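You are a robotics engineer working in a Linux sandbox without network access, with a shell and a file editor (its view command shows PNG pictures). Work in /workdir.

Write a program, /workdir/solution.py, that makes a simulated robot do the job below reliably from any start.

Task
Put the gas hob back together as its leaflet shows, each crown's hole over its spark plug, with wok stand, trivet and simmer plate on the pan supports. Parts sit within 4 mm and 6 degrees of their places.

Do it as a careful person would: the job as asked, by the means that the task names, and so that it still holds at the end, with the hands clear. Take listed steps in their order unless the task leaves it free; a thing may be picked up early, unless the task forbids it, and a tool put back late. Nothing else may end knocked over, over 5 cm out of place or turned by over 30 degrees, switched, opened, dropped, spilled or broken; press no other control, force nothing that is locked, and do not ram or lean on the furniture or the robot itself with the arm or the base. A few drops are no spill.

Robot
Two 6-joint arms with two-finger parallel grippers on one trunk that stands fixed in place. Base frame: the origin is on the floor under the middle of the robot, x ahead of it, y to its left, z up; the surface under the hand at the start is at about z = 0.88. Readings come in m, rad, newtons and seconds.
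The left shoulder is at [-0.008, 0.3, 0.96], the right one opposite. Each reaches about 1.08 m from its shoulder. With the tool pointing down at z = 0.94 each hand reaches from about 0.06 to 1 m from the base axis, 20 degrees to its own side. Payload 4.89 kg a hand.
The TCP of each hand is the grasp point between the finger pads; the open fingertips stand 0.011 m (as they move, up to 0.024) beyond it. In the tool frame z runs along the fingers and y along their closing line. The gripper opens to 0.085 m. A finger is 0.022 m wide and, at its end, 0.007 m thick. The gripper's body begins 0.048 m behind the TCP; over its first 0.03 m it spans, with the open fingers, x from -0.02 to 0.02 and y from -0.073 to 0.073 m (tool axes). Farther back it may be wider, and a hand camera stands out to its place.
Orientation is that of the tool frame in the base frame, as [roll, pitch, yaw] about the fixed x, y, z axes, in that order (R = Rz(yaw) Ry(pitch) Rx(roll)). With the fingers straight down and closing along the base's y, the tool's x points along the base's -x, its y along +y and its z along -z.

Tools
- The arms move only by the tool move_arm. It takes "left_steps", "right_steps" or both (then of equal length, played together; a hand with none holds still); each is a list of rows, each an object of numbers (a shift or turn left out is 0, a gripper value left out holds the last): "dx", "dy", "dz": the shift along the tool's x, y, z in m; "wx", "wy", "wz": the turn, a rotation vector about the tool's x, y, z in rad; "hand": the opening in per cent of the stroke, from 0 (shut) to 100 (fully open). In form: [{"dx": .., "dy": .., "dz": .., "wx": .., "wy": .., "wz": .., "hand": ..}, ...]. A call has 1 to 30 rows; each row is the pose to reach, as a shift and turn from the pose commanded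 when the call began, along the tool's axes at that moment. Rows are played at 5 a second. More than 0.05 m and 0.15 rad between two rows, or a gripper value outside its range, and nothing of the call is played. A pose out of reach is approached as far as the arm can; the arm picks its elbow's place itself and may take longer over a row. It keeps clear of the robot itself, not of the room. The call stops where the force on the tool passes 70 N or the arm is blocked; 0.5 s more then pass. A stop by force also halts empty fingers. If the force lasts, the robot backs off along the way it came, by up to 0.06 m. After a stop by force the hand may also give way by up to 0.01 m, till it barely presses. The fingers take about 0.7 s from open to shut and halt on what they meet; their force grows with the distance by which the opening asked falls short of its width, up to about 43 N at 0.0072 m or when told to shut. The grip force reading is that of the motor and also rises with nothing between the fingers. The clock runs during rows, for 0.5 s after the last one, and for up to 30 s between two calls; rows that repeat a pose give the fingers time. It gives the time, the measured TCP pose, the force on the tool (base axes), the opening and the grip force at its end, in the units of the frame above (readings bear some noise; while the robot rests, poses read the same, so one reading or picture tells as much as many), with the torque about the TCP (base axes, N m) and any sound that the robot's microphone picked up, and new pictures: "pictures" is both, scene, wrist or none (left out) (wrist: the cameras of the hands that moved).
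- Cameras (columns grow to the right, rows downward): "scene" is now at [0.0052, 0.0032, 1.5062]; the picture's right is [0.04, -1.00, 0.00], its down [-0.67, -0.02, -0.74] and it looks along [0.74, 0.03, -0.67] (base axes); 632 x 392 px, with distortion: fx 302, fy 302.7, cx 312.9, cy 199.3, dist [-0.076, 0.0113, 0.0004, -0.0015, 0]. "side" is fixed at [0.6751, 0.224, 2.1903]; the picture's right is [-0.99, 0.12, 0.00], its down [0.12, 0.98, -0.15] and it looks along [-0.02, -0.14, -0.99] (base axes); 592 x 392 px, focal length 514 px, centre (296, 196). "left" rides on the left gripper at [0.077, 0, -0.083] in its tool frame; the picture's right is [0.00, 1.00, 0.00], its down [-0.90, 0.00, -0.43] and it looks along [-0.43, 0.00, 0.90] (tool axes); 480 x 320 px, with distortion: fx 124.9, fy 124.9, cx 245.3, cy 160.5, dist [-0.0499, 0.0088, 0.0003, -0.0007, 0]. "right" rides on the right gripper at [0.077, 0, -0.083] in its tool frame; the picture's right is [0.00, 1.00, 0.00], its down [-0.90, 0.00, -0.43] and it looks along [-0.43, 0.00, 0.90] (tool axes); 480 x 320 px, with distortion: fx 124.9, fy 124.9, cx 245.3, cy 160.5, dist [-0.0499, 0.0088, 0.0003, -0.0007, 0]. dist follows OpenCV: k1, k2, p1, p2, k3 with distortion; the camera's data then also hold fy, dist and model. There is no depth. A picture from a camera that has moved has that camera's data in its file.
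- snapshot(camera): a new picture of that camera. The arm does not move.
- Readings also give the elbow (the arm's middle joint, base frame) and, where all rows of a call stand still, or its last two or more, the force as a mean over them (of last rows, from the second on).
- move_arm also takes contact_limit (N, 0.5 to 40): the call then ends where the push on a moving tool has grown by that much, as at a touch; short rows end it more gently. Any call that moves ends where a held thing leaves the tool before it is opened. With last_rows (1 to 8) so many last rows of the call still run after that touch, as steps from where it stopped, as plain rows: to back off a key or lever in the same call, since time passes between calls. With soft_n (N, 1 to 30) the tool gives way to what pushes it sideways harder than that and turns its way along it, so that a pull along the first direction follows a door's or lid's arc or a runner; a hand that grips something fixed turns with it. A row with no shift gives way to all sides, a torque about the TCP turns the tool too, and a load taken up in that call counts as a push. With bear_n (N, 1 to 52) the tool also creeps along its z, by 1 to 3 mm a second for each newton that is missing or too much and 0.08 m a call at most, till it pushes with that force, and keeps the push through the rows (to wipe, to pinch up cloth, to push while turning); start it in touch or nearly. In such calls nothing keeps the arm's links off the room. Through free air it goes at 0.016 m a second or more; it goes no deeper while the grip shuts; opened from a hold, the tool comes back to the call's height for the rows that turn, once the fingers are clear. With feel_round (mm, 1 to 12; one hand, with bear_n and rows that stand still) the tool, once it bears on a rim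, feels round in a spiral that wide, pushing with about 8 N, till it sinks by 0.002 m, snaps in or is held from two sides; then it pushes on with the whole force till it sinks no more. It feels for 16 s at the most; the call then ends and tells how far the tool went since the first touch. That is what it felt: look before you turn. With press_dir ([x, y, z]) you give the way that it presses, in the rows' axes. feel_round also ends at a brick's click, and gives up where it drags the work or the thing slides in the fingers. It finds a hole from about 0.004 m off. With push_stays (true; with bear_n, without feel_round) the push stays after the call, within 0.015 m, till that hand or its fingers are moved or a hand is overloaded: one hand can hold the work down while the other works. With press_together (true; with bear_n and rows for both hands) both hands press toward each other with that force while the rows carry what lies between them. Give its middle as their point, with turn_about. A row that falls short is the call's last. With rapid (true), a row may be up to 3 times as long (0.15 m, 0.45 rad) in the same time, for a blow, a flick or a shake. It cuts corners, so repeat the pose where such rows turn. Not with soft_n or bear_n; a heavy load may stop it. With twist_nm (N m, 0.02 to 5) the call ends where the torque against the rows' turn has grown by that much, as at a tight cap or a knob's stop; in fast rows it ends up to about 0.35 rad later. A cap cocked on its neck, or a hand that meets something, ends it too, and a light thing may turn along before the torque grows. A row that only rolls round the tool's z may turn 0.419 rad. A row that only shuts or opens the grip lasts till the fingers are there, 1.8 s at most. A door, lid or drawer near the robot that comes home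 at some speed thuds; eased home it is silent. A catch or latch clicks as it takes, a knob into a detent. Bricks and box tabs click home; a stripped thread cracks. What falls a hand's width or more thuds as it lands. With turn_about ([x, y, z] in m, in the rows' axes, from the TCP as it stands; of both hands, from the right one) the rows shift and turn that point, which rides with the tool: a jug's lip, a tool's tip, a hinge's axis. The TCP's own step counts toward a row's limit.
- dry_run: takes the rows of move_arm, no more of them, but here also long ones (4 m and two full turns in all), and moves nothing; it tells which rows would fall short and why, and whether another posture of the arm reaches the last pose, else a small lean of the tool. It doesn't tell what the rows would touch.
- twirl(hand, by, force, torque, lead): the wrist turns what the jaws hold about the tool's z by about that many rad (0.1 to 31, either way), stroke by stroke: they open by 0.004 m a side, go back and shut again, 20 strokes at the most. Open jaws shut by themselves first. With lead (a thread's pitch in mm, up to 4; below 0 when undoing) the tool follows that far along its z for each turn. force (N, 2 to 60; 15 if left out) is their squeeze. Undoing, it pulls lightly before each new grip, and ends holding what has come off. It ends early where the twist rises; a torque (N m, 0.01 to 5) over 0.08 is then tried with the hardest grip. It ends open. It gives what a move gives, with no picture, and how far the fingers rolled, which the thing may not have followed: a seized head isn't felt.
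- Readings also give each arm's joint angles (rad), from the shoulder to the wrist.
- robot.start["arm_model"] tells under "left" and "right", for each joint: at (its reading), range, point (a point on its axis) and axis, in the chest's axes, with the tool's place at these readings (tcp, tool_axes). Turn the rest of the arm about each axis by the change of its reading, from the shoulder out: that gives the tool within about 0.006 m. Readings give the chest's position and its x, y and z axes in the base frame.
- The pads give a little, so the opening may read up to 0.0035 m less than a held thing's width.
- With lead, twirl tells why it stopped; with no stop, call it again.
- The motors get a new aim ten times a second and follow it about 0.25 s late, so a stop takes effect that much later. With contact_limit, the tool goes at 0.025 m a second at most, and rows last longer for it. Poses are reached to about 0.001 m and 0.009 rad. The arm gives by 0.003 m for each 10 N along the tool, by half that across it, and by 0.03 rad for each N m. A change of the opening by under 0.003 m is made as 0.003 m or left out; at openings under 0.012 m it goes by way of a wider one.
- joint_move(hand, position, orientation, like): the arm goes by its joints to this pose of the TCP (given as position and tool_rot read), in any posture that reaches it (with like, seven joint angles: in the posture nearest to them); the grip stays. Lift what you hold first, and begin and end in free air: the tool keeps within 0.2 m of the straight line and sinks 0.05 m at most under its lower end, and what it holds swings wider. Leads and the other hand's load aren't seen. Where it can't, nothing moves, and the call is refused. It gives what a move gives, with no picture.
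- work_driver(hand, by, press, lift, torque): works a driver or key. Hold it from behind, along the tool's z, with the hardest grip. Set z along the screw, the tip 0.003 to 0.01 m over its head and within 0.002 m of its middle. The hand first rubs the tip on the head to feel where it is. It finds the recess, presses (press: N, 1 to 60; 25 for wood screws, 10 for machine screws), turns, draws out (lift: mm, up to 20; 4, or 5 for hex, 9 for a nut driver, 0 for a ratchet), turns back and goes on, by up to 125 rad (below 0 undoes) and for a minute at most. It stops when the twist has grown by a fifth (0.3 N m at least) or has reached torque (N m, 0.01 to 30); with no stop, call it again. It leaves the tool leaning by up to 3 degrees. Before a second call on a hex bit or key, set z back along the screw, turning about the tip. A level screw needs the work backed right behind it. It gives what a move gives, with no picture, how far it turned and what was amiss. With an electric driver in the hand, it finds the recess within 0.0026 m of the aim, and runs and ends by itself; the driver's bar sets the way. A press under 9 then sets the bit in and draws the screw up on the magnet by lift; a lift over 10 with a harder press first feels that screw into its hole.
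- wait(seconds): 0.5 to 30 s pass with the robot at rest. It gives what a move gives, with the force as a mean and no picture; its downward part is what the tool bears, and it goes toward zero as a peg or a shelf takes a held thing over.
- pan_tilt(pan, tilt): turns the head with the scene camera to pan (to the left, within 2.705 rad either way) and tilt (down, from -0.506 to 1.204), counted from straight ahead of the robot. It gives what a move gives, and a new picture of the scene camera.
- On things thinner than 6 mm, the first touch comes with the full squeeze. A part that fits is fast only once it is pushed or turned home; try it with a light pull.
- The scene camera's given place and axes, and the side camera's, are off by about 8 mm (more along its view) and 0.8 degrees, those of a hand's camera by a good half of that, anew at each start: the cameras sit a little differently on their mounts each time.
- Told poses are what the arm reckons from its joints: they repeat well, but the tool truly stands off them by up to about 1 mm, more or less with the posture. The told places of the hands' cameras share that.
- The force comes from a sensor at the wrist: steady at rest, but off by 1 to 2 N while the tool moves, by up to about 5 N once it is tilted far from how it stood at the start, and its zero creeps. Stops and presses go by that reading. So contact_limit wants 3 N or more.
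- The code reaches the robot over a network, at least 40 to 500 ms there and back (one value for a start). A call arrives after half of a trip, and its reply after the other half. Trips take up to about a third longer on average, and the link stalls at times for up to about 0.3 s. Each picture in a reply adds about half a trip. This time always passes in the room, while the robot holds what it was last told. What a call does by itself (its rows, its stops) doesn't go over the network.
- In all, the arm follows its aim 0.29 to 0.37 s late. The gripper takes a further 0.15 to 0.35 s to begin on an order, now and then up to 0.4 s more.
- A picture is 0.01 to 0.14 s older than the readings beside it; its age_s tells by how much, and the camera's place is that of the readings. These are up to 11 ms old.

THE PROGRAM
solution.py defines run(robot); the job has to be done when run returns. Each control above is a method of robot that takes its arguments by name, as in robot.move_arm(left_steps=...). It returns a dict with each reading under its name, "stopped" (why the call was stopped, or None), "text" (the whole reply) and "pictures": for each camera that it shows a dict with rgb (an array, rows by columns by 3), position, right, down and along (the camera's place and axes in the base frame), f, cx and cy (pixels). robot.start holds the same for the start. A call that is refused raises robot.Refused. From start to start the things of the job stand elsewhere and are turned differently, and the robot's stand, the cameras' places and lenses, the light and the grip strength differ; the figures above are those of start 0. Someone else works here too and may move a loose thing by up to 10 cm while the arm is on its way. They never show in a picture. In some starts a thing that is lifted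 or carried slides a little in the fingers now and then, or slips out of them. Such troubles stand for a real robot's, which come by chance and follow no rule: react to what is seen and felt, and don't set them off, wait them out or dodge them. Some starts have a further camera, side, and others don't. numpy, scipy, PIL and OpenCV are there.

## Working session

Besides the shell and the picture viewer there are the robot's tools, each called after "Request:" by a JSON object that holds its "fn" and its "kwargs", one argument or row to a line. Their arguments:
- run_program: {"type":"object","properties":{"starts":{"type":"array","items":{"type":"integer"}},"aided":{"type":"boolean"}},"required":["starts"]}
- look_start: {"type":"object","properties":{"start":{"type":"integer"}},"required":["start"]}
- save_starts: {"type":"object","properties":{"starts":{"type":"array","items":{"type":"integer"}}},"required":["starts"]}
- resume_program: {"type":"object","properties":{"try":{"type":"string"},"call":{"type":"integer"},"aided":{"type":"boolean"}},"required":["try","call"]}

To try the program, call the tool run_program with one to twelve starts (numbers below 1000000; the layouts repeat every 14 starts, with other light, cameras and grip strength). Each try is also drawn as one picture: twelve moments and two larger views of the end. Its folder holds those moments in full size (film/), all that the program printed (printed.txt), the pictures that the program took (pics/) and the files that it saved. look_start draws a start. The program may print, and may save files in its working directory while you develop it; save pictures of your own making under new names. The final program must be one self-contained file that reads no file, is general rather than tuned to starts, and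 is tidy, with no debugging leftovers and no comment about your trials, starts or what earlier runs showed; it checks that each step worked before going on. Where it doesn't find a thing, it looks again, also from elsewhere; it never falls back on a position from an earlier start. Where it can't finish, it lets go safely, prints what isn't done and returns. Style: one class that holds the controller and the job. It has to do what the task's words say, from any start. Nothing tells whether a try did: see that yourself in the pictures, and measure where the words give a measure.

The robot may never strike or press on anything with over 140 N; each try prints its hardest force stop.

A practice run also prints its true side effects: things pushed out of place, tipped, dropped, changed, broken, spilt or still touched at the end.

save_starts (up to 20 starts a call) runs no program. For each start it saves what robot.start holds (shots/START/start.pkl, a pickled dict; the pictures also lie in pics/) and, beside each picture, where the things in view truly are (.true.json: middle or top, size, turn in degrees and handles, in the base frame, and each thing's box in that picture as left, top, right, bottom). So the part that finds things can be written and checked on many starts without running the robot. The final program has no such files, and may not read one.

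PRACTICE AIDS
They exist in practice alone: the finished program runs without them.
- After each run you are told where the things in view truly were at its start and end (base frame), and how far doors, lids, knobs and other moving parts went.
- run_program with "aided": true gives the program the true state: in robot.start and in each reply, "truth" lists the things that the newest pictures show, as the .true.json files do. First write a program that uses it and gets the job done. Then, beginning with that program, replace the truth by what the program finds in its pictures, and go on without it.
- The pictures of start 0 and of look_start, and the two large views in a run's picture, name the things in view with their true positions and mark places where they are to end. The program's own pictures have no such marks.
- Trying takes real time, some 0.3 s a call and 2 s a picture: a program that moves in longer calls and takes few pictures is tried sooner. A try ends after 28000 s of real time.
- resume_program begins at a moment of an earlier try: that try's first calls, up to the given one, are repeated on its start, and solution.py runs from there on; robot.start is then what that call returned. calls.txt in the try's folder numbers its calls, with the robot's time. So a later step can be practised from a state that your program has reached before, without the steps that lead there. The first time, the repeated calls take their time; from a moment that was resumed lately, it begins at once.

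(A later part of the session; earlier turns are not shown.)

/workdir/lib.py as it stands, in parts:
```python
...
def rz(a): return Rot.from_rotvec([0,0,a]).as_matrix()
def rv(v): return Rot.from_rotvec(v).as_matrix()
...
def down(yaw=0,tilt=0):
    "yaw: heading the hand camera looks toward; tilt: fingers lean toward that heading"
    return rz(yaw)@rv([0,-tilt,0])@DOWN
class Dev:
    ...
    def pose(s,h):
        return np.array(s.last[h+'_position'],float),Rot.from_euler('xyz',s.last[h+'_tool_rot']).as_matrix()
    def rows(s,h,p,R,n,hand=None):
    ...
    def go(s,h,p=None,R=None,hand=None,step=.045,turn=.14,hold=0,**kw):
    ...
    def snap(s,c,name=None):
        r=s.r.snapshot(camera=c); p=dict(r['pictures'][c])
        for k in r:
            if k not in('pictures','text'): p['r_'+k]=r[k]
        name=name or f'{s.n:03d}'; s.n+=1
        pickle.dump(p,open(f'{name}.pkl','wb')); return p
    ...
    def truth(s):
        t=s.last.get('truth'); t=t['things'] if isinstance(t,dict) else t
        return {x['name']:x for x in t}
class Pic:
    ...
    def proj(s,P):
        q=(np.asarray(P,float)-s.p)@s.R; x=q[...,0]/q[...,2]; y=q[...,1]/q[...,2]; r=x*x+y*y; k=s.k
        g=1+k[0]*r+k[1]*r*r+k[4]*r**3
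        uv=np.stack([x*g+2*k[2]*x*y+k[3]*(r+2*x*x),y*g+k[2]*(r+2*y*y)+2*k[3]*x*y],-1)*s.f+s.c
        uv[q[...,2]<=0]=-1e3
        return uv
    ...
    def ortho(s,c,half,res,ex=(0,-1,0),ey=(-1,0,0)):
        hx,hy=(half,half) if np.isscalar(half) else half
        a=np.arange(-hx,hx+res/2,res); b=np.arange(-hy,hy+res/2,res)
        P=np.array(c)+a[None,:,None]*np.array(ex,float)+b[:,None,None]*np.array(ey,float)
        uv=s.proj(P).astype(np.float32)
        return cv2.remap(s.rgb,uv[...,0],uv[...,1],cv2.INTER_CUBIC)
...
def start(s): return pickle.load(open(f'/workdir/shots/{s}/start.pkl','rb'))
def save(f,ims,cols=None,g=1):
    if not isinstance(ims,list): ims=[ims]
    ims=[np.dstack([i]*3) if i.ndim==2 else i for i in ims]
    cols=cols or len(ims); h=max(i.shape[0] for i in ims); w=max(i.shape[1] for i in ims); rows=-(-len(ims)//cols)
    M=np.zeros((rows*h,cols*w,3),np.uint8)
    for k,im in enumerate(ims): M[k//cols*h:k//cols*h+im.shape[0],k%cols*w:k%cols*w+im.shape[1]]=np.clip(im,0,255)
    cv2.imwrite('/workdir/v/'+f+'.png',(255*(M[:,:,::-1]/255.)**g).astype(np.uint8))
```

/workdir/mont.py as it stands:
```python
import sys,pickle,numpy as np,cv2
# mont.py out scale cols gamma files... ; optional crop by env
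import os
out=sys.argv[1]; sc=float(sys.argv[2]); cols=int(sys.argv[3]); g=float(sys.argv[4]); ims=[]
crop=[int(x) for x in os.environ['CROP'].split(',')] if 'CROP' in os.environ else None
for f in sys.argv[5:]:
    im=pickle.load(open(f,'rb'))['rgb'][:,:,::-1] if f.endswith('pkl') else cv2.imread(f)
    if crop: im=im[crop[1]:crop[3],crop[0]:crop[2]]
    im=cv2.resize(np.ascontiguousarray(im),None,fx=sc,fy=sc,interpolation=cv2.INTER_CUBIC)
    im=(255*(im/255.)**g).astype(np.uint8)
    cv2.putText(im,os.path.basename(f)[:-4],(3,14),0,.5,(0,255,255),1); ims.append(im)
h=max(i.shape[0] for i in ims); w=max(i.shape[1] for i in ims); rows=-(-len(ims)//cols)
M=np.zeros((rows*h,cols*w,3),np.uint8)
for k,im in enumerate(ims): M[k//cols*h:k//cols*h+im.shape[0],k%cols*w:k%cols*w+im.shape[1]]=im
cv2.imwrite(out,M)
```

View /workdir/v/a.png

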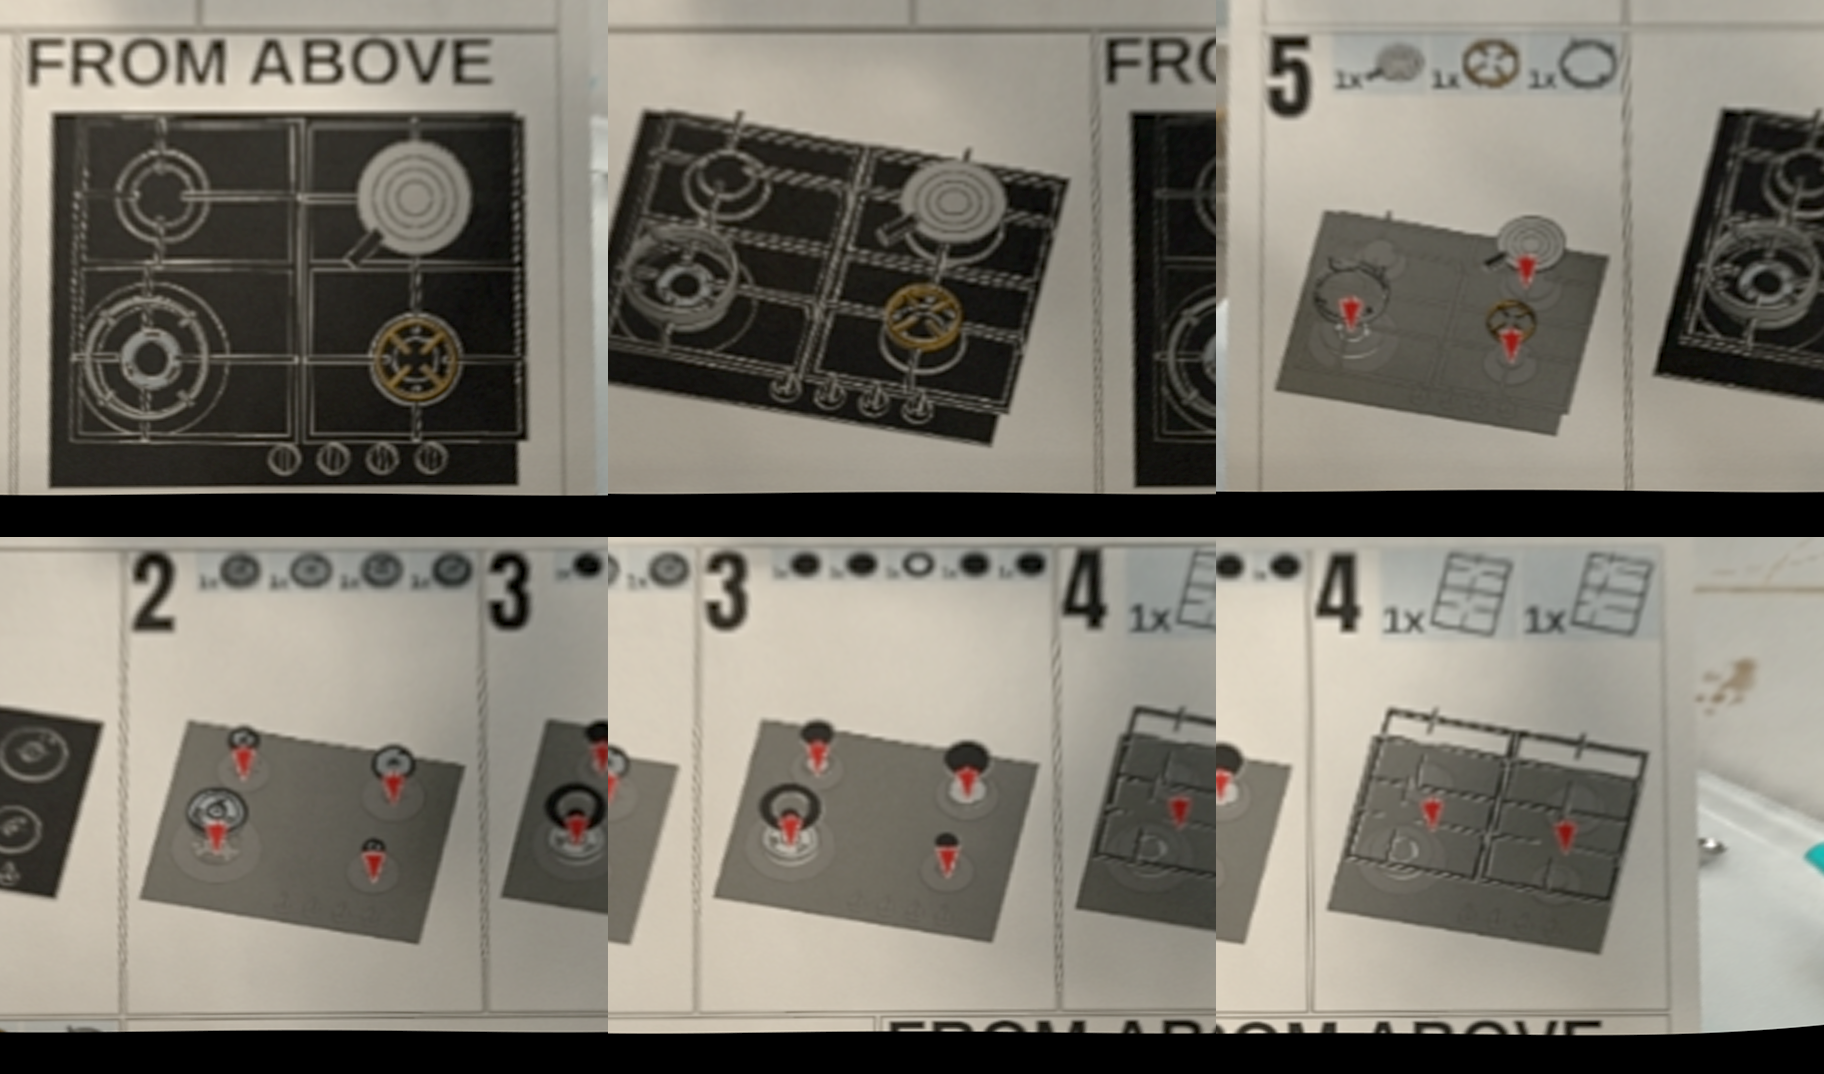

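View /workdir/v/b.png

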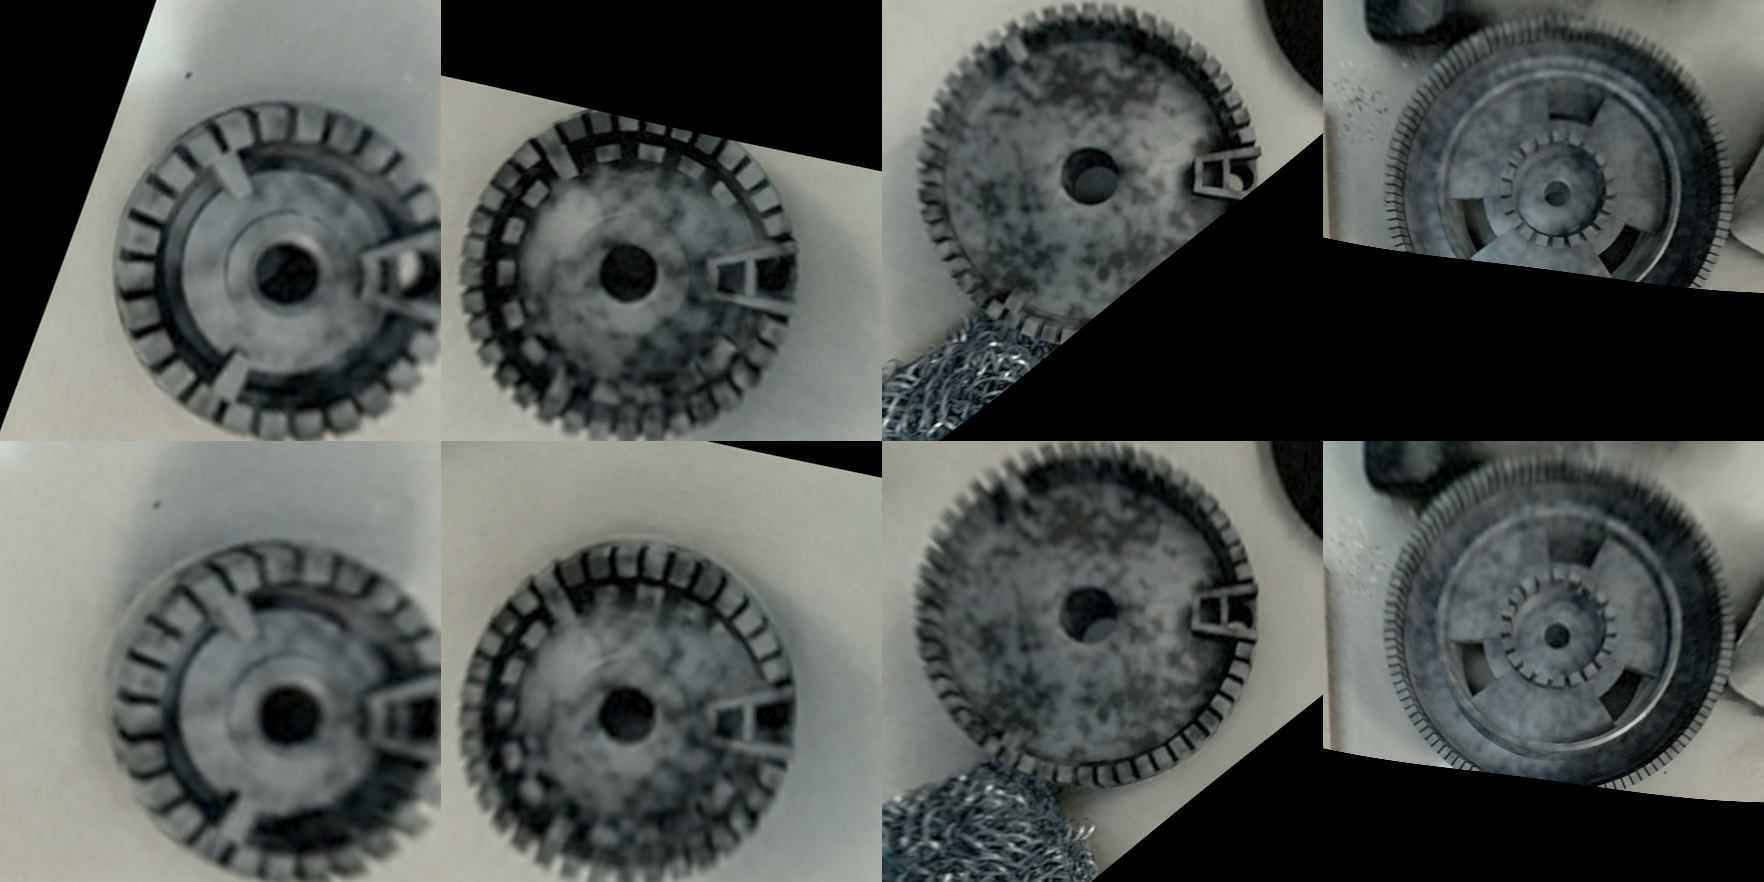

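View /workdir/runs/004_start0/film.png

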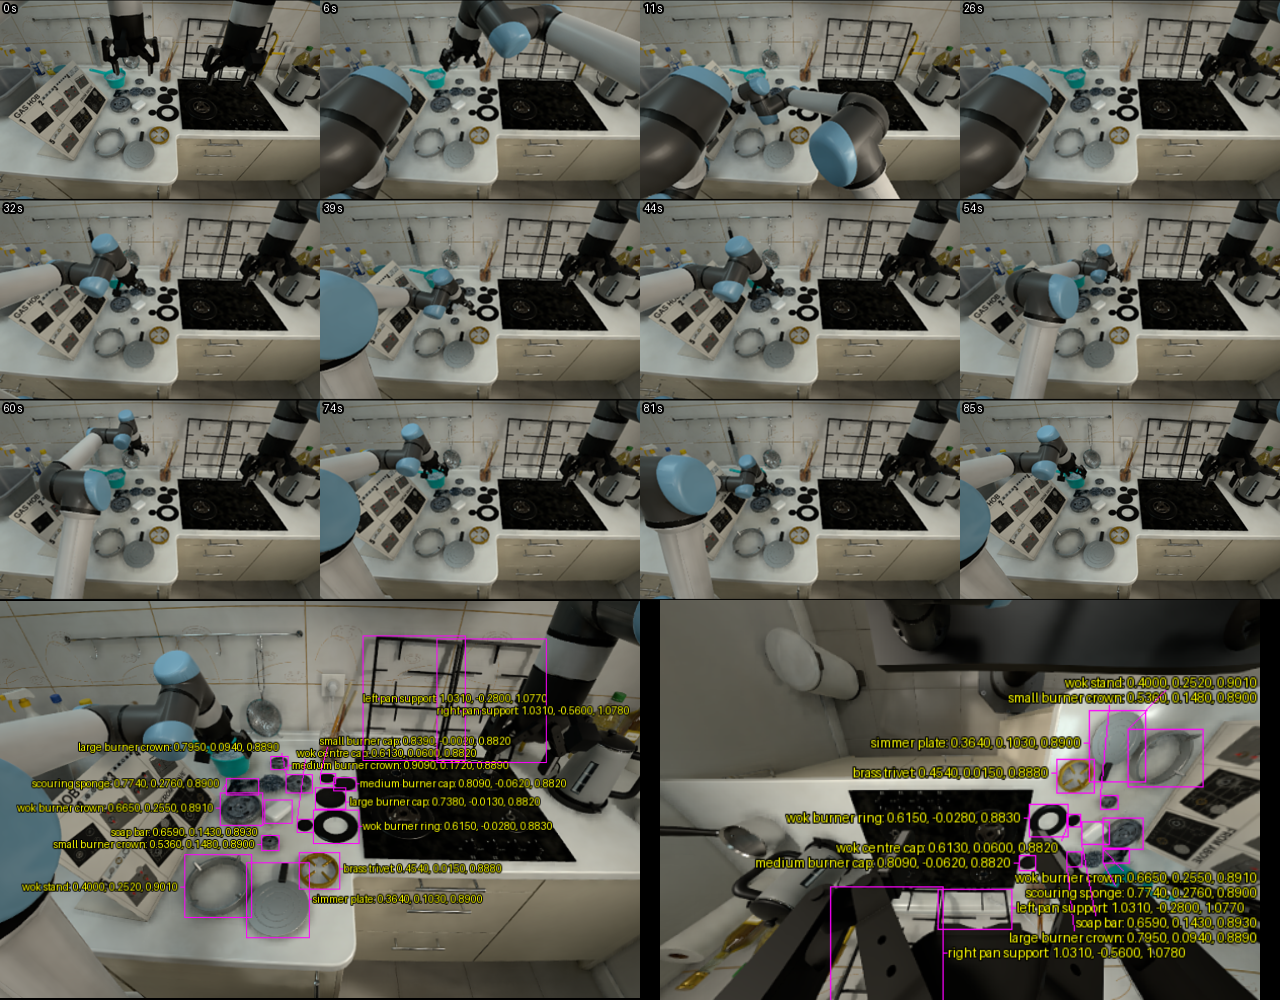

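```bash
cd /workdir; ls runs/004_start0/film runs/004_start0/pics | head -60 | tr '\n' ' '
```

```text
runs/004_start0/film: 00_0s.png 01_6s.png 02_11s.png 03_26s.png 04_32s.png 05_39s.png 06_44s.png 07_54s.png 08_60s.png 09_74s.png 10_81s.png 11_85s.png  runs/004_start0/pics: 000_left.json 000_left.png 000_right.json 000_right.png 000_scene.json 000_scene.png 000_side.json 000_side.png 006_right.json 006_right.png 009_right.json 009_right.png 011_right.json 011_right.png 013_right.json 013_right.png 016_right.json 016_right.png 018_right.json 018_right.png 027_left.json 027_left.png 029_left.json 029_left.png 035_left.json 035_left.png 037_left.json 037_left.png 043_left.json 043_left.png 045_left.json 045_left.png 051_left.json 051_left.png 053_left.json 053_left.png 
```

```bash
cd /workdir
cat >> lib.py <<'E'
class Arm:
    def __init__(s,start,h):
        m=start['arm_model'][h]; k=[0,1,3,4,5,6]; c=np.array(start['chest position'])
        s.q0=np.array(m['at'])[k]; s.lim=np.array(m['range'])[k]; s.pt=np.array(m['point'])[k]+c; s.ax=np.array(m['axis'])[k]
        s.ax/=np.linalg.norm(s.ax,axis=1)[:,None]; s.tcp=np.array(m['tcp'])+c; s.R=np.array(m['tool_axes']).T
    def fk(s,q):
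        R=np.eye(3); t=np.zeros(3); P=[];A=[]
        for i in range(6):
            P.append(R@s.pt[i]+t); A.append(R@s.ax[i]); Q=cv2.Rodrigues(s.ax[i]*(q[i]-s.q0[i]))[0]
            t=t+R@(s.pt[i]-Q@s.pt[i]); R=R@Q
        return R@s.tcp+t,R@s.R,np.array(P),np.array(A)
    def ik(s,p,R,q=None):
        q=np.array(s.q0 if q is None else q)
        for it in range(60):
            t,Q,P,A=s.fk(q); e=np.r_[p-t,.3*cv2.Rodrigues(R@Q.T)[0].ravel()]
            if np.linalg.norm(e)<2e-4: return q
            J=np.vstack([np.cross(A,t-P).T,.3*A.T]); dq=J.T@np.linalg.solve(J@J.T+1e-4*np.eye(6),e)
            q=np.clip(q+dq*min(1,.4/np.abs(dq).max()),s.lim[:,0],s.lim[:,1])
        return None
def toK(s):
    s%=14
    if s in(9,12): return rz(-np.pi/4),np.array([.1763,.1061,0])
    return np.eye(3),np.array([0,{0:0,8:0,1:.05,2:.15,5:.15,7:.15,11:.15}.get(s,.1),0])
E
python3 -c "
from lib import *
np.set_printoptions(precision=3,suppress=True,linewidth=150)
pts=dict(medcrown=(.92,.15,.9),lgcrown=(.795,.094,.9),wokcrown=(.67,.25,.9),smcrown=(.54,.15,.9),smcap=(.839,0,.9),lgcap=(.738,-.013,.9),ccap=(.53,.27,.9),stand=(.4,.25,.92),simmer=(.41,.1,.9),bwok=(.65,-.23,.92),bmed=(.85,-.245,.92),blg=(.85,-.55,.92),bsm=(.65,-.55,.92))
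for s in (0,1,3,2,9):
    Rk,tk=toK(s); print('start',s)
    for h in('left','right'):
        a=Arm(start(s),h); out=[]
        for n,p in pts.items():
            p=Rk@np.array(p)+tk; yaw=np.arctan2(*(p-a.pt[0])[1::-1]); r='--'
            for t in range(0,61,5):
                q=a.ik(p,down(yaw,np.radians(t)))
                if q is not None and q[2]>.25: r=t;break
            out.append(f'{n}:{r}')
        print('  ',h,' '.join(out))
a=Arm(start(0),'right'); print(a.pt,a.lim)
"
```

```text
start 0
   left medcrown:5 lgcrown:0 wokcrown:0 smcrown:0 smcap:0 lgcap:0 ccap:0 stand:0 simmer:0 bwok:0 bmed:35 blg:-- bsm:--
   right medcrown:35 lgcrown:0 wokcrown:5 smcrown:0 smcap:0 lgcap:0 ccap:0 stand:0 simmer:0 bwok:0 bmed:0 blg:0 bsm:0
start 1
   left medcrown:0 lgcrown:0 wokcrown:0 smcrown:0 smcap:0 lgcap:0 ccap:0 stand:0 simmer:0 bwok:0 bmed:25 blg:-- bsm:--
   right medcrown:45 lgcrown:10 wokcrown:10 smcrown:0 smcap:5 lgcap:0 ccap:0 stand:0 simmer:0 bwok:0 bmed:0 blg:0 bsm:0
start 3
   left medcrown:0 lgcrown:0 wokcrown:0 smcrown:0 smcap:0 lgcap:0 ccap:0 stand:0 simmer:0 bwok:0 bmed:20 blg:-- bsm:45
   right medcrown:-- lgcrown:15 wokcrown:20 smcrown:0 smcap:10 lgcap:0 ccap:5 stand:0 simmer:0 bwok:0 bmed:0 blg:0 bsm:0
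start 2
   left medcrown:0 lgcrown:0 wokcrown:0 smcrown:0 smcap:0 lgcap:0 ccap:0 stand:0 simmer:0 bwok:0 bmed:15 blg:-- bsm:30
   right medcrown:-- lgcrown:25 wokcrown:30 smcrown:0 smcap:15 lgcap:0 ccap:15 stand:0 simmer:0 bwok:0 bmed:0 blg:0 bsm:0
start 9
   left medcrown:-- lgcrown:-- wokcrown:20 smcrown:0 smcap:-- lgcap:45 ccap:0 stand:0 simmer:0 bwok:35 bmed:-- blg:-- bsm:--
   right medcrown:0 lgcrown:0 wokcrown:0 smcrown:0 smcap:0 lgcap:0 ccap:0 stand:0 simmer:0 bwok:0 bmed:0 blg:0 bsm:0
[[ 0.06  -0.42   0.96 ]
 [ 0.012 -0.291  0.96 ]
 [-0.039 -0.449  1.372]
 [ 0.298 -0.325  1.527]
 [ 0.254 -0.206  1.527]
 [ 0.348 -0.171  1.428]] [[-2.967  2.967]
 [-1.658  1.955]
 [ 0.035  2.862]
 [-1.152  4.765]
 [-2.967  2.967]
 [-3.054  3.054]]
```

```bash
cd /workdir; cat > solution.py <<'E'
import sys,os; sys.path.insert(0,'/workdir')
from lib import *
def run(robot):
    d=Dev(robot); T=d.truth()
    d.go('left',[.3,.35,1.3],down(0))
    # hob survey with right
    k=0
    for (x,y,z,yaw,t) in [(.62,-.08,1.02,.5,0),(.62,-.08,1.0,-.7,0),(.6,-.1,1.0,1.7,0),(.5,-.12,.97,.5,.3),(.76,-.06,.96,.5,0),(.64,-.03,.95,.5,0),
        (.7,-.38,1.15,0,0),(.72,-.38,1.12,1.4,0),(.72,-.38,1.12,-1.4,0),(.55,-.62,1.0,-.3,0),(.55,-.62,1.0,-1.6,0),(.86,-.62,1.0,-.3,0.2),(.86,-.15,1.0,.3,0.2)]:
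        d.go('right',[x,y,z],down(yaw,t)); d.snap('right',f'cal{k:02d}'); k+=1
    for name,p in dict(bwok=(.655,-.235),bmed=(.855,-.247),blarge=(.85,-.555),bsmall=(.65,-.555)).items():
        for j,(yaw,t,back,z) in enumerate([(0,.4,.035,.99),(.9,.2,.03,1.01),(-.9,.2,.03,1.01),(0,.8,.08,.955)]):
            R=down(yaw,t); u=np.array([np.cos(yaw),np.sin(yaw),0]); cam=np.r_[p,z]-back*u; P=cam-R@np.array([.077,0,-.083])
            if P[0]>.925: P[0]=.925
            if j==0: d.go('right',P+[-.03,0,.06],R)
            d.go('right',P,R); d.snap('right',f'{name}{j}')
        d.go('right',P+[-.03,0,.06],R)
    k=0
    for (x,y,z,yaw,t) in [(.8,-.55,1.15,0,1.2),(.9,-.55,1.15,0,1.2),(.96,-.5,1.27,0,1.3),(.96,-.35,1.27,0,1.3),(.9,-.28,1.15,0,1.2),(.8,-.28,1.15,0,1.2),(.92,-.2,1.02,0,1.),(.92,-.42,1.02,0,1.),(.92,-.62,1.02,0,1.),(.92,-.62,1.15,.5,1.2),(.97,-.62,1.26,0,1.3),(.95,-.42,1.13,0,1.3),(.95,-.2,1.13,0.2,1.3)]:
        d.go('right',[x,y,z],down(yaw,t)); d.snap('right',f'ps{k:02d}'); k+=1
    d.go('right',[.6,-.42,1.13],down(0,.5))
E
```

```text
(no output)
```

Request:
{"fn": "run_program", "kwargs": {
  "starts": [0],
  "aided": true
}}

```text
start 0: the program ran to its end; ended at 149 s after 94 calls; force stops 0; side effects: none; picture: runs/005_start0/film.png
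truly, at the start (base frame, m): medium burner crown middle [0.909, 0.172, 0.889], turned 86.0 degrees; medium burner cap middle [0.809, -0.062, 0.882], turned -90.0 degrees; wok burner crown middle [0.665, 0.255, 0.891], turned -98.0 degrees; wok centre cap middle [0.613, 0.06, 0.882], turned -90.0 degrees; wok burner ring middle [0.615, -0.028, 0.883], turned -90.0 degrees; large burner crown middle [0.795, 0.094, 0.889], turned -153.0 degrees; large burner cap middle [0.738, -0.013, 0.882], turned -90.0 degrees; small burner crown middle [0.536, 0.148, 0.89], turned -10.0 degrees; small burner cap middle [0.839, -0.002, 0.882], turned -90.0 degrees; left pan support middle [1.031, -0.28, 1.077], turned -89.0 degrees; right pan support middle [1.031, -0.56, 1.078], turned -90.0 degrees; wok stand middle [0.4, 0.252, 0.901], turned -77.0 degrees; brass trivet middle [0.454, 0.015, 0.888], turned -93.0 degrees; simmer plate middle [0.364, 0.103, 0.89], turned 133.0 degrees
truly, at the end (base frame, m): medium burner crown middle [0.909, 0.172, 0.889], turned 86.0 degrees; medium burner cap middle [0.809, -0.062, 0.882], turned -90.0 degrees; wok burner crown middle [0.665, 0.255, 0.891], turned -98.0 degrees; wok centre cap middle [0.613, 0.06, 0.882], turned -90.0 degrees; wok burner ring middle [0.615, -0.028, 0.883], turned -90.0 degrees; large burner crown middle [0.795, 0.094, 0.889], turned -153.0 degrees; large burner cap middle [0.738, -0.013, 0.882], turned -90.0 degrees; small burner crown middle [0.536, 0.148, 0.89], turned -10.0 degrees; small burner cap middle [0.839, -0.002, 0.882], turned -90.0 degrees; left pan support middle [1.031, -0.28, 1.077], turned -89.0 degrees; right pan support middle [1.031, -0.56, 1.078], turned -90.0 degrees; wok stand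 middle [0.4, 0.252, 0.901], turned -77.0 degrees; brass trivet middle [0.454, 0.015, 0.888], turned -93.0 degrees; simmer plate middle [0.364, 0.103, 0.89], turned 133.0 degrees; wok burner knob middle [0.533, -0.45, 0.896], turned to 0.0 degrees (shut 0.0, open 270.0); medium burner knob middle [0.533, -0.39, 0.896], turned to 0.0 degrees (shut 0.0, open 270.0)
truly, parts that move: medium burner knob turns from 0 (shut) to 270 (open) degrees: 0 at the start, 0 to 0 on the way, 0 at the end; wok burner knob turns from 0 (shut) to 270 (open) degrees: 0 at the start, 0 to 0 on the way, 0 at the end; large burner knob turns from 0 (shut) to 270 (open) degrees: 0 at the start, 0 to 0 on the way, 0 at the end; small burner knob turns from 0 (shut) to 270 (open) degrees: 0 at the start, 0 to 0 on the way, 0 at the end; gas cock turns from 90 (shut) to 0 (open) degrees: 90 at the start, 90 to 90 on the way, 90 at the end; kettle lid turns from 0 (shut) to 82 (open) degrees: -0 at the start, -0 to -0 on the way, -0 at the end; top pan unit pan drawer slides from 0 (shut) to 475 (open) mm: 0 at the start, 0 to 0 on the way, 0 at the end
```

```bash
cd /workdir; R=runs/005_start0; python3 mont.py v/a.png 1.25 3 0.7 $R/ps{00,02,03,05,06,07,09,11,12}.pkl
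```

```text
(no output)
```

View /workdir/v/a.png

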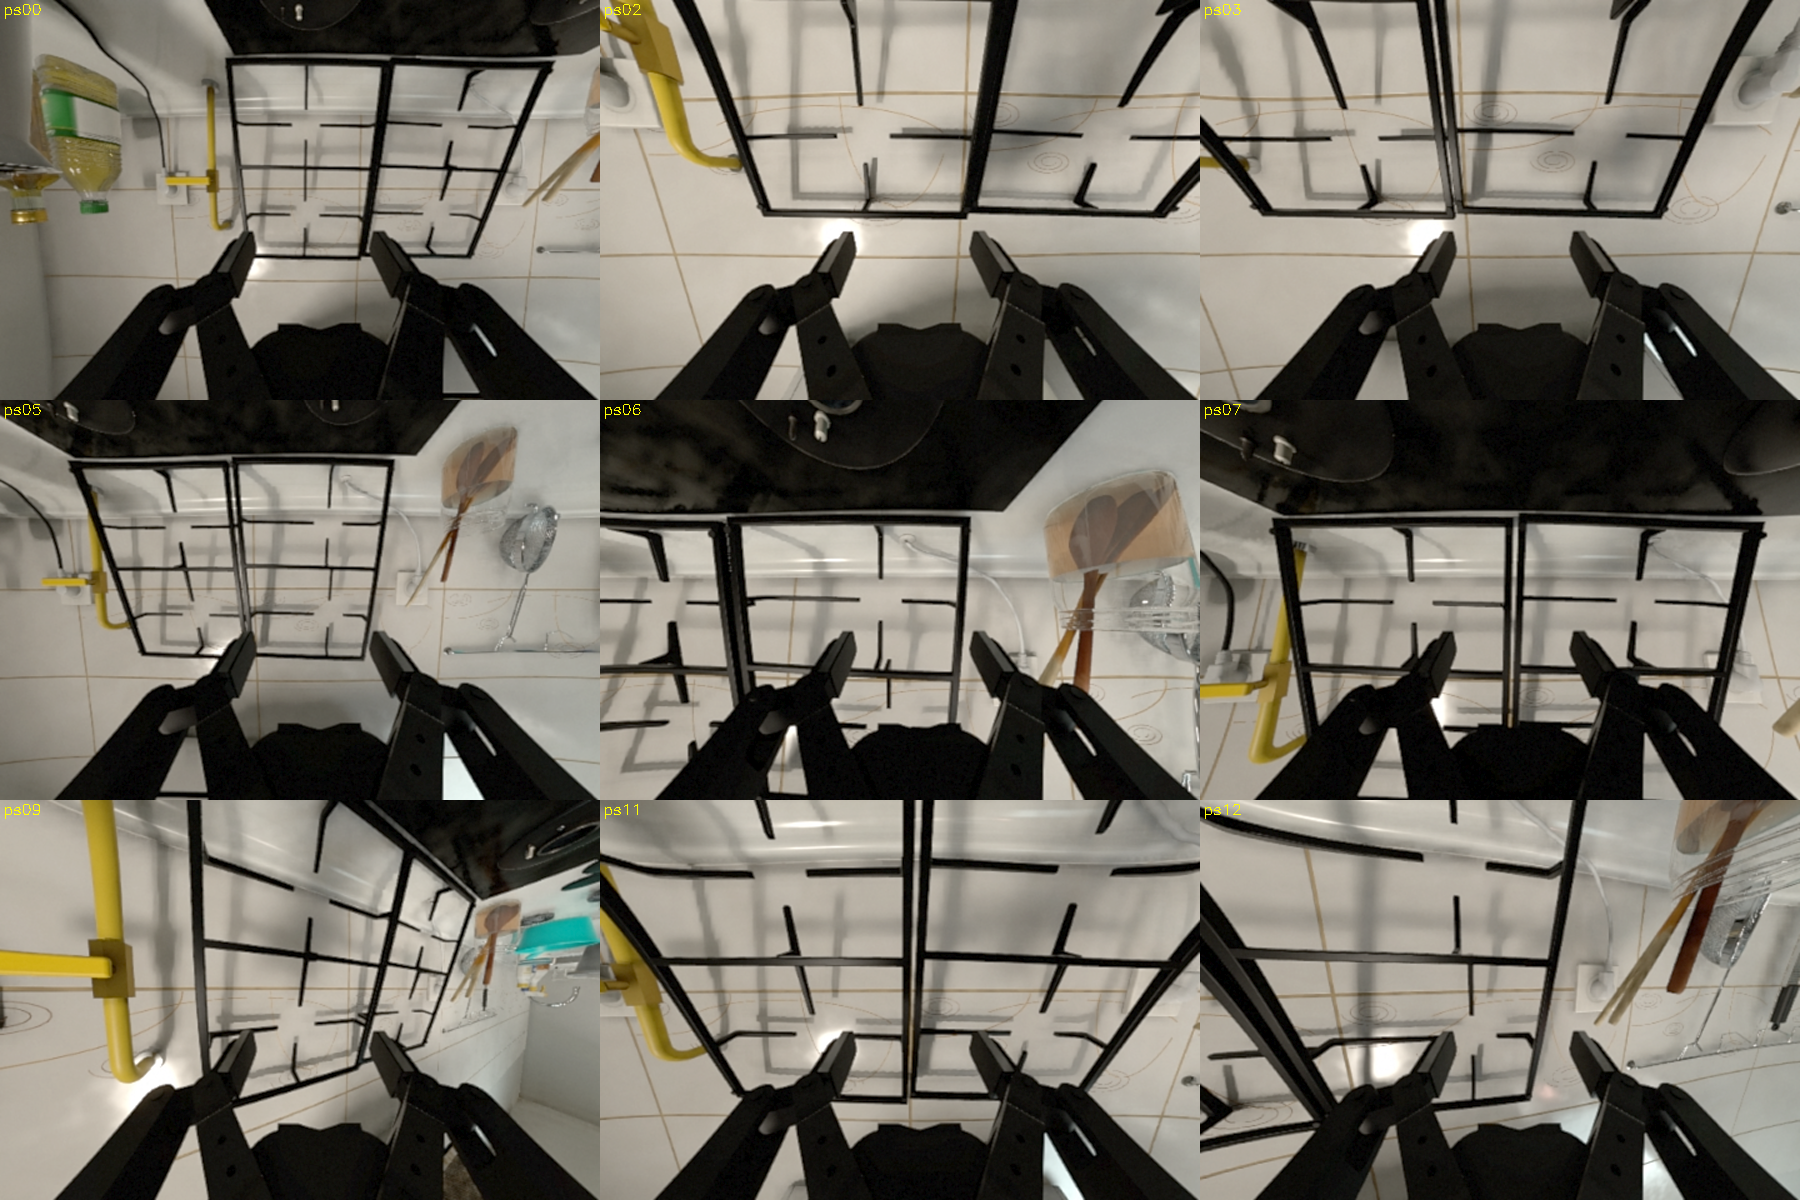

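```bash
cd /workdir; cat > cal.py <<'E'
from lib import *
from scipy.optimize import least_squares
from scipy.ndimage import map_coordinates, gaussian_filter1d
import copy
np.set_printoptions(precision=4,suppress=True,linewidth=150)
def tool(p,h):
    return np.array(p.d['r_'+h+'_position']),Rot.from_euler('xyz',p.d['r_'+h+'_tool_rot']).as_matrix()
def fixed(p,m):
    q=copy.copy(p); q.p=p.p+p.R@m[:3]; q.R=p.R@rv(m[3:6])
    if len(m)>6: q.c=p.c+m[6:8]
    return q
def hidden(p,h,P,mg=.004):
    t,R=tool(p,h); w=p.d['r_'+h+'_grip_width']/2
    o=(p.p-t)@R; d=(P-p.p)@R; out=np.zeros(len(P),bool)
    B=[((-.011,w,-.03),(.011,w+.009,.012+.013*(1-w/.0426))),((-.02,.02,-.1),(.02,.073,-.022)),((-.036,0,-.2),(.036,.045,-.06))]
    for lo,hi in B:
        for s in (1,-1):
            S=np.array([1,s,1]); a=(np.array(lo)-mg-o*S)/(d*S); b=(np.array(hi)+mg-o*S)/(d*S)
            t0=np.minimum(a,b).max(1); t1=np.maximum(a,b).min(1); out|=(t0<t1)&(t0<1)&(t1>0)
    return out
def sil(cam,xy,n,prof):
    prof=np.array(prof); s=((cam[:2]-xy)*n).sum(1)[:,None]
    e=s+(prof[:,0]-s)*(cam[2]-.88)/(cam[2]-prof[:,1]); k=e.argmax(1)
    return np.c_[xy+n*prof[k,:1],prof[k,1]]
def edges(p,P,n,reach,pol=1):
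    g=p.__dict__.setdefault('g',p.rgb.astype(np.float32).mean(2))
    T=np.c_[-n[:,1],n[:,0],0*n[:,0]]; uv=p.proj(P); t=p.proj(P+1e-3*T)-uv; nn=p.proj(P+1e-3*np.c_[n,0*n[:,0]])-uv
    m=np.c_[-t[:,1],t[:,0]]; m/=np.linalg.norm(m,axis=1)[:,None]+1e-9; m*=np.sign((m*nn).sum(1))[:,None]
    s=np.arange(-reach-2,reach+2.01,.25); X=uv[:,None]+m[:,None]*s[:,None]
    I=map_coordinates(g,[X[...,1],X[...,0]],order=1,cval=np.nan); D=gaussian_filter1d(I,2.5,axis=1,order=1)*4*pol
    ok=np.isfinite(D).all(1); D=np.nan_to_num(D); k=D[:,8:-8].argmax(1)+8; i=np.arange(len(k)); a,b,c=D[i,k-1],D[i,k],D[i,k+1]
    ok&=(b>=a)&(b>=c)&(b>15); off=s[k]+.125*(a-c)/np.minimum(a-2*b+c,-1e-6)
    q=(P-p.p)@p.R; ok&=np.hypot(q[:,0],q[:,1])<2*q[:,2]
    return uv+m*off[:,None],m,ok
def circ(N):
    a=np.arange(N)*2*np.pi/N; return np.c_[np.cos(a),np.sin(a)]
if __name__=='__main__':
    pics=[Pic(f'runs/005_start0/cal{k:02d}.pkl') for k in range(13)]; h='right'
    discs=np.array([(.809,-.062,.037),(.613,.06,.023),(.615,-.028,.065),(.738,-.013,.0495),(.839,-.002,.027)])
    def model(x,cam):
        cx,cy,th,w,d,zt,ch=x[9:16]; D=x[16:].reshape(-1,3); Ps=[];Ns=[]; R=rz(th)[:2,:2]; u=np.linspace(-.96,.96,40)
        for n,t,a,b in [((1,0),(0,1),d,w),((-1,0),(0,1),d,w),((0,1),(1,0),w,d),((0,-1),(1,0),w,d)]:
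            xy=(np.array(n)*a/2+u[:,None]*np.array(t)*b/2)@R.T+[cx,cy]; N=np.tile(R@n,(40,1)); Ps.append(sil(cam,xy,N,[(0,.88),(0,zt)])); Ns.append(N)
        for c in D:
            N=circ(40); Ps.append(sil(cam,c[:2]+N*c[2],N,[(0,.88),(0,ch)])); Ns.append(N)
        return np.vstack(Ps),np.vstack(Ns)
    x=np.r_[np.zeros(9),.72,-.39,0,.57,.46,.886,.884,discs.ravel()]
    for reach in (10,6,3,2,2):
        obs=[]
        for p in pics:
            q=fixed(p,x[:8]); P,N=model(x,q.p); e,m,ok=edges(q,P,N,reach); ok&=~hidden(q,h,P); obs.append((e,m,ok))
        def f(x):
            r=[]
            for p,(e,m,ok) in zip(pics,obs):
                q=fixed(p,x[:8]); r.append(((q.proj(model(x,q.p)[0])-e)*m).sum(1)[ok]+x[8])
            return np.concatenate(r+[x[6:8]*(1 if reach<3 else 100)])
        s=least_squares(f,x,loss='cauchy',f_scale=reach/6,x_scale='jac'); x=s.x
        print(reach,len(s.fun),np.median(abs(s.fun)),x[:16])
    print(x[16:].reshape(-1,3)); print(discs)
    for p,(e,m,ok) in zip(pics,obs):
        q=fixed(p,x[:8]); r=((q.proj(model(x,q.p)[0])-e)*m).sum(1)[ok]+x[8]; t,R=tool(p,h); print(ok.sum(),np.round(np.median(abs(r)),2),(p.p-t)@R,(R.T@p.R)[:,2])
    np.save('m0right.npy',x[:8])
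E
time python3 cal.py
```

```text
Traceback (most recent call last):
  File "/workdir/cal.py", line 51, in <module>
    q=fixed(p,x[:8]); P,N=model(x,q.p); e,m,ok=edges(q,P,N,reach); ok&=~hidden(q,h,P); obs.append((e,m,ok))
                                                                        ~~~~~~^^^^^^^
  File "/workdir/cal.py", line 13, in hidden
    t,R=tool(p,h); w=p.d['r_'+h+'_grip_width']/2
        ~~~~^^^^^
  File "/workdir/cal.py", line 7, in tool
    return np.array(p.d['r_'+h+'_position']),Rot.from_euler('xyz',p.d['r_'+h+'_tool_rot']).as_matrix()
                    ~~~^^^^^^^^^^^^^^^^^^^^
KeyError: 'r_right_position'

real	0m0.883s
user	0m0.679s
sys	0m0.146s
```

```bash
cd /workdir; python3 - <<'E'
import re
s=open('lib.py').read()
s=s.replace("""        for k in r:
            if k not in('pictures','text'): p['r_'+k]=r[k]""","""        for k in s.last:
            if k not in('pictures','text'): p['r_'+k]=s.last[k]
        p['truth']=r.get('truth')""")
open('lib.py','w').write(s)
s=open('cal.py').read()
s=s.replace("""    return np.array(p.d['r_'+h+'_position']),Rot.from_euler('xyz',p.d['r_'+h+'_tool_rot']).as_matrix()""","""    o=Pic(p.d); R=o.R@np.column_stack([[0,1,0],[-.9027,0,-.4303],[-.4303,0,.9027]]).T
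    return o.p-R@[.077,0,-.083],R""").replace("p.d['r_'+h+'_grip_width']/2","p.d.get('r_'+h+'_grip_width',.0852)/2")
open('cal.py','w').write(s)
E
time python3 cal.py; python3 -c "
from cal import *
for s in range(4):
  d=start(s)
  for h in('left','right'):
    p=Pic(d['pictures'][h]); R=Rot.from_euler('xyz',d[h+'_tool_rot']).as_matrix(); print((p.p-d[h+'_position'])@R,(R.T@p.R).T.ravel(),p.f,p.c,p.k)
"
```

```text
10 1726 0.15287578695141896 [-0.0038 -0.0001  0.0042  0.0003 -0.0013  0.0015 -0.0005 -0.001  -0.5676  0.7296 -0.3894  0.001   0.5761  0.4635  0.8858  0.8837]
6 1792 0.12404519953226709 [-0.0037 -0.0005  0.0045 -0.0003 -0.0015  0.0011 -0.0008 -0.0009 -0.4885  0.7297 -0.3895  0.0012  0.5759  0.4637  0.8852  0.8833]
3 1812 0.1173848592382511 [-0.0037 -0.0005  0.0045 -0.0005 -0.0015  0.0011 -0.0007 -0.0007 -0.4976  0.7296 -0.3895  0.0013  0.576   0.4636  0.8851  0.8833]
2 1825 0.10625682018877247 [-0.0041 -0.0008  0.0046  0.0018 -0.0028  0.0013 -0.3793 -0.4464 -0.4888  0.7296 -0.3895  0.0012  0.576   0.4637  0.8851  0.8832]
2 1833 0.10537157024474425 [-0.0041 -0.0008  0.0046  0.0017 -0.0028  0.0013 -0.382  -0.4387 -0.4864  0.7296 -0.3895  0.0012  0.5759  0.4637  0.8851  0.8832]
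[[ 0.8078 -0.0613  0.0372]
 [ 0.6112  0.0608  0.0231]
 [ 0.6134 -0.0276  0.0652]
 [ 0.7362 -0.0125  0.0495]
 [ 0.8373 -0.0007  0.0269]]
[[ 0.809  -0.062   0.037 ]
 [ 0.613   0.06    0.023 ]
 [ 0.615  -0.028   0.065 ]
 [ 0.738  -0.013   0.0495]
 [ 0.839  -0.002   0.027 ]]
174 0.12 [ 0.077 -0.    -0.083] [-0.4303  0.      0.9027]
174 0.09 [ 0.077  0.    -0.083] [-0.4303 -0.      0.9027]
194 0.1 [ 0.077  0.    -0.083] [-0.4303  0.      0.9027]
118 0.12 [ 0.077 -0.    -0.083] [-0.4303  0.      0.9027]
190 0.13 [ 0.077 -0.    -0.083] [-0.4303  0.      0.9027]
108 0.1 [ 0.077  0.    -0.083] [-0.4303 -0.      0.9027]
309 0.08 [ 0.077 -0.    -0.083] [-0.4303 -0.      0.9027]
167 0.09 [ 0.077  0.    -0.083] [-0.4303  0.      0.9027]
77 0.12 [ 0.077 -0.    -0.083] [-0.4303 -0.      0.9027]
53 0.14 [ 0.077  0.    -0.083] [-0.4303  0.      0.9027]
55 0.12 [ 0.077  0.    -0.083] [-0.4303 -0.      0.9027]
50 0.25 [ 0.077  0.    -0.083] [-0.4303 -0.      0.9027]
162 0.08 [ 0.077 -0.    -0.083] [-0.4303 -0.      0.9027]
[ 0.0764 -0.0005 -0.0827] [ 0.0001  1.     -0.0002 -0.9027  0.     -0.4303 -0.4303  0.0002  0.9027] [124.9 124.9] [245.3 160.5] [-0.0499  0.0088  0.0003 -0.0007  0.    ]
[ 0.0779 -0.0007 -0.0837] [-0.0005  1.     -0.0002 -0.9027 -0.0005 -0.4302 -0.4302 -0.0001  0.9027] [124.9 124.9] [245.3 160.5] [-0.0499  0.0088  0.0003 -0.0007  0.    ]
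[ 0.0776  0.0002 -0.0829] [-0.0002  1.      0.0018 -0.9025  0.0006 -0.4306 -0.4306 -0.0017  0.9025] [124.9 124.9] [245.3 160.5] [-0.0499  0.0088  0.0003 -0.0007  0.    ]
[ 0.0773  0.0013 -0.0839] [ 0.0006  1.      0.0006 -0.903   0.0008 -0.4297 -0.4297 -0.0003  0.903 ] [124.9 124.9] [245.3 160.5] [-0.0499  0.0088  0.0003 -0.0007  0.    ]
[ 0.0763  0.0001 -0.0827] [ 0.0015  1.     -0.0004 -0.9025  0.0012 -0.4307 -0.4307  0.001   0.9025] [124.9 124.9] [245.3 160.5] [-0.0499  0.0088  0.0003 -0.0007  0.    ]
[ 0.0764 -0.0008 -0.0837] [ 0.0016  1.      0.0008 -0.9024  0.0018 -0.4308 -0.4308 -0.      0.9024] [124.9 124.9] [245.3 160.5] [-0.0499  0.0088  0.0003 -0.0007  0.    ]
[ 0.0775  0.0003 -0.0828] [-0.0017  1.      0.0006 -0.9033 -0.0012 -0.4291 -0.4291 -0.0013  0.9033] [124.9 124.9] [245.3 160.5] [-0.0499  0.0088  0.0003 -0.0007  0.    ]
[ 0.0769  0.0009 -0.0838] [-0.001   1.      0.0006 -0.9034 -0.0007 -0.4288 -0.4288 -0.001   0.9034] [124.9 124.9] [245.3 160.5] [-0.0499  0.0088  0.0003 -0.0007  0.    ]
real	0m6.925s
user	0m9.544s
sys	0m0.062s
```

```bash
cd /workdir; cat > t1.py <<'E'
from cal import *
m=np.load('m0right.npy'); H=np.array([.7296,-.3895,0])
ims=[]
def grid(im,half,res,step=.01):
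    im=im.copy(); n=im.shape[0]
    for k in range(-int(half/step),int(half/step)+1):
        c=int(round((half+k*step)/res))
        for j in range(-int(half/step),int(half/step)+1):
            cv2.circle(im,(c,int(round((half+j*step)/res))),1 if (k or j) else 3,(0,255,0),-1)
    return im
for j in (0,1,3):
  for name,p in dict(bwok=(.66,-.23),bmed=(.86,-.245),blarge=(.86,-.555),bsmall=(.66,-.555)).items():
    q=fixed(Pic(f'runs/005_start0/{name}{j}.pkl'),m)
    im=q.ortho([*p,.895],.06,.06/220); im=(255*(im/255.)**.55).astype(np.uint8)
    ims.append(grid(im,.06,.06/220))
save('a',ims,4)
E
python3 t1.py
```

```text
(no output)
```

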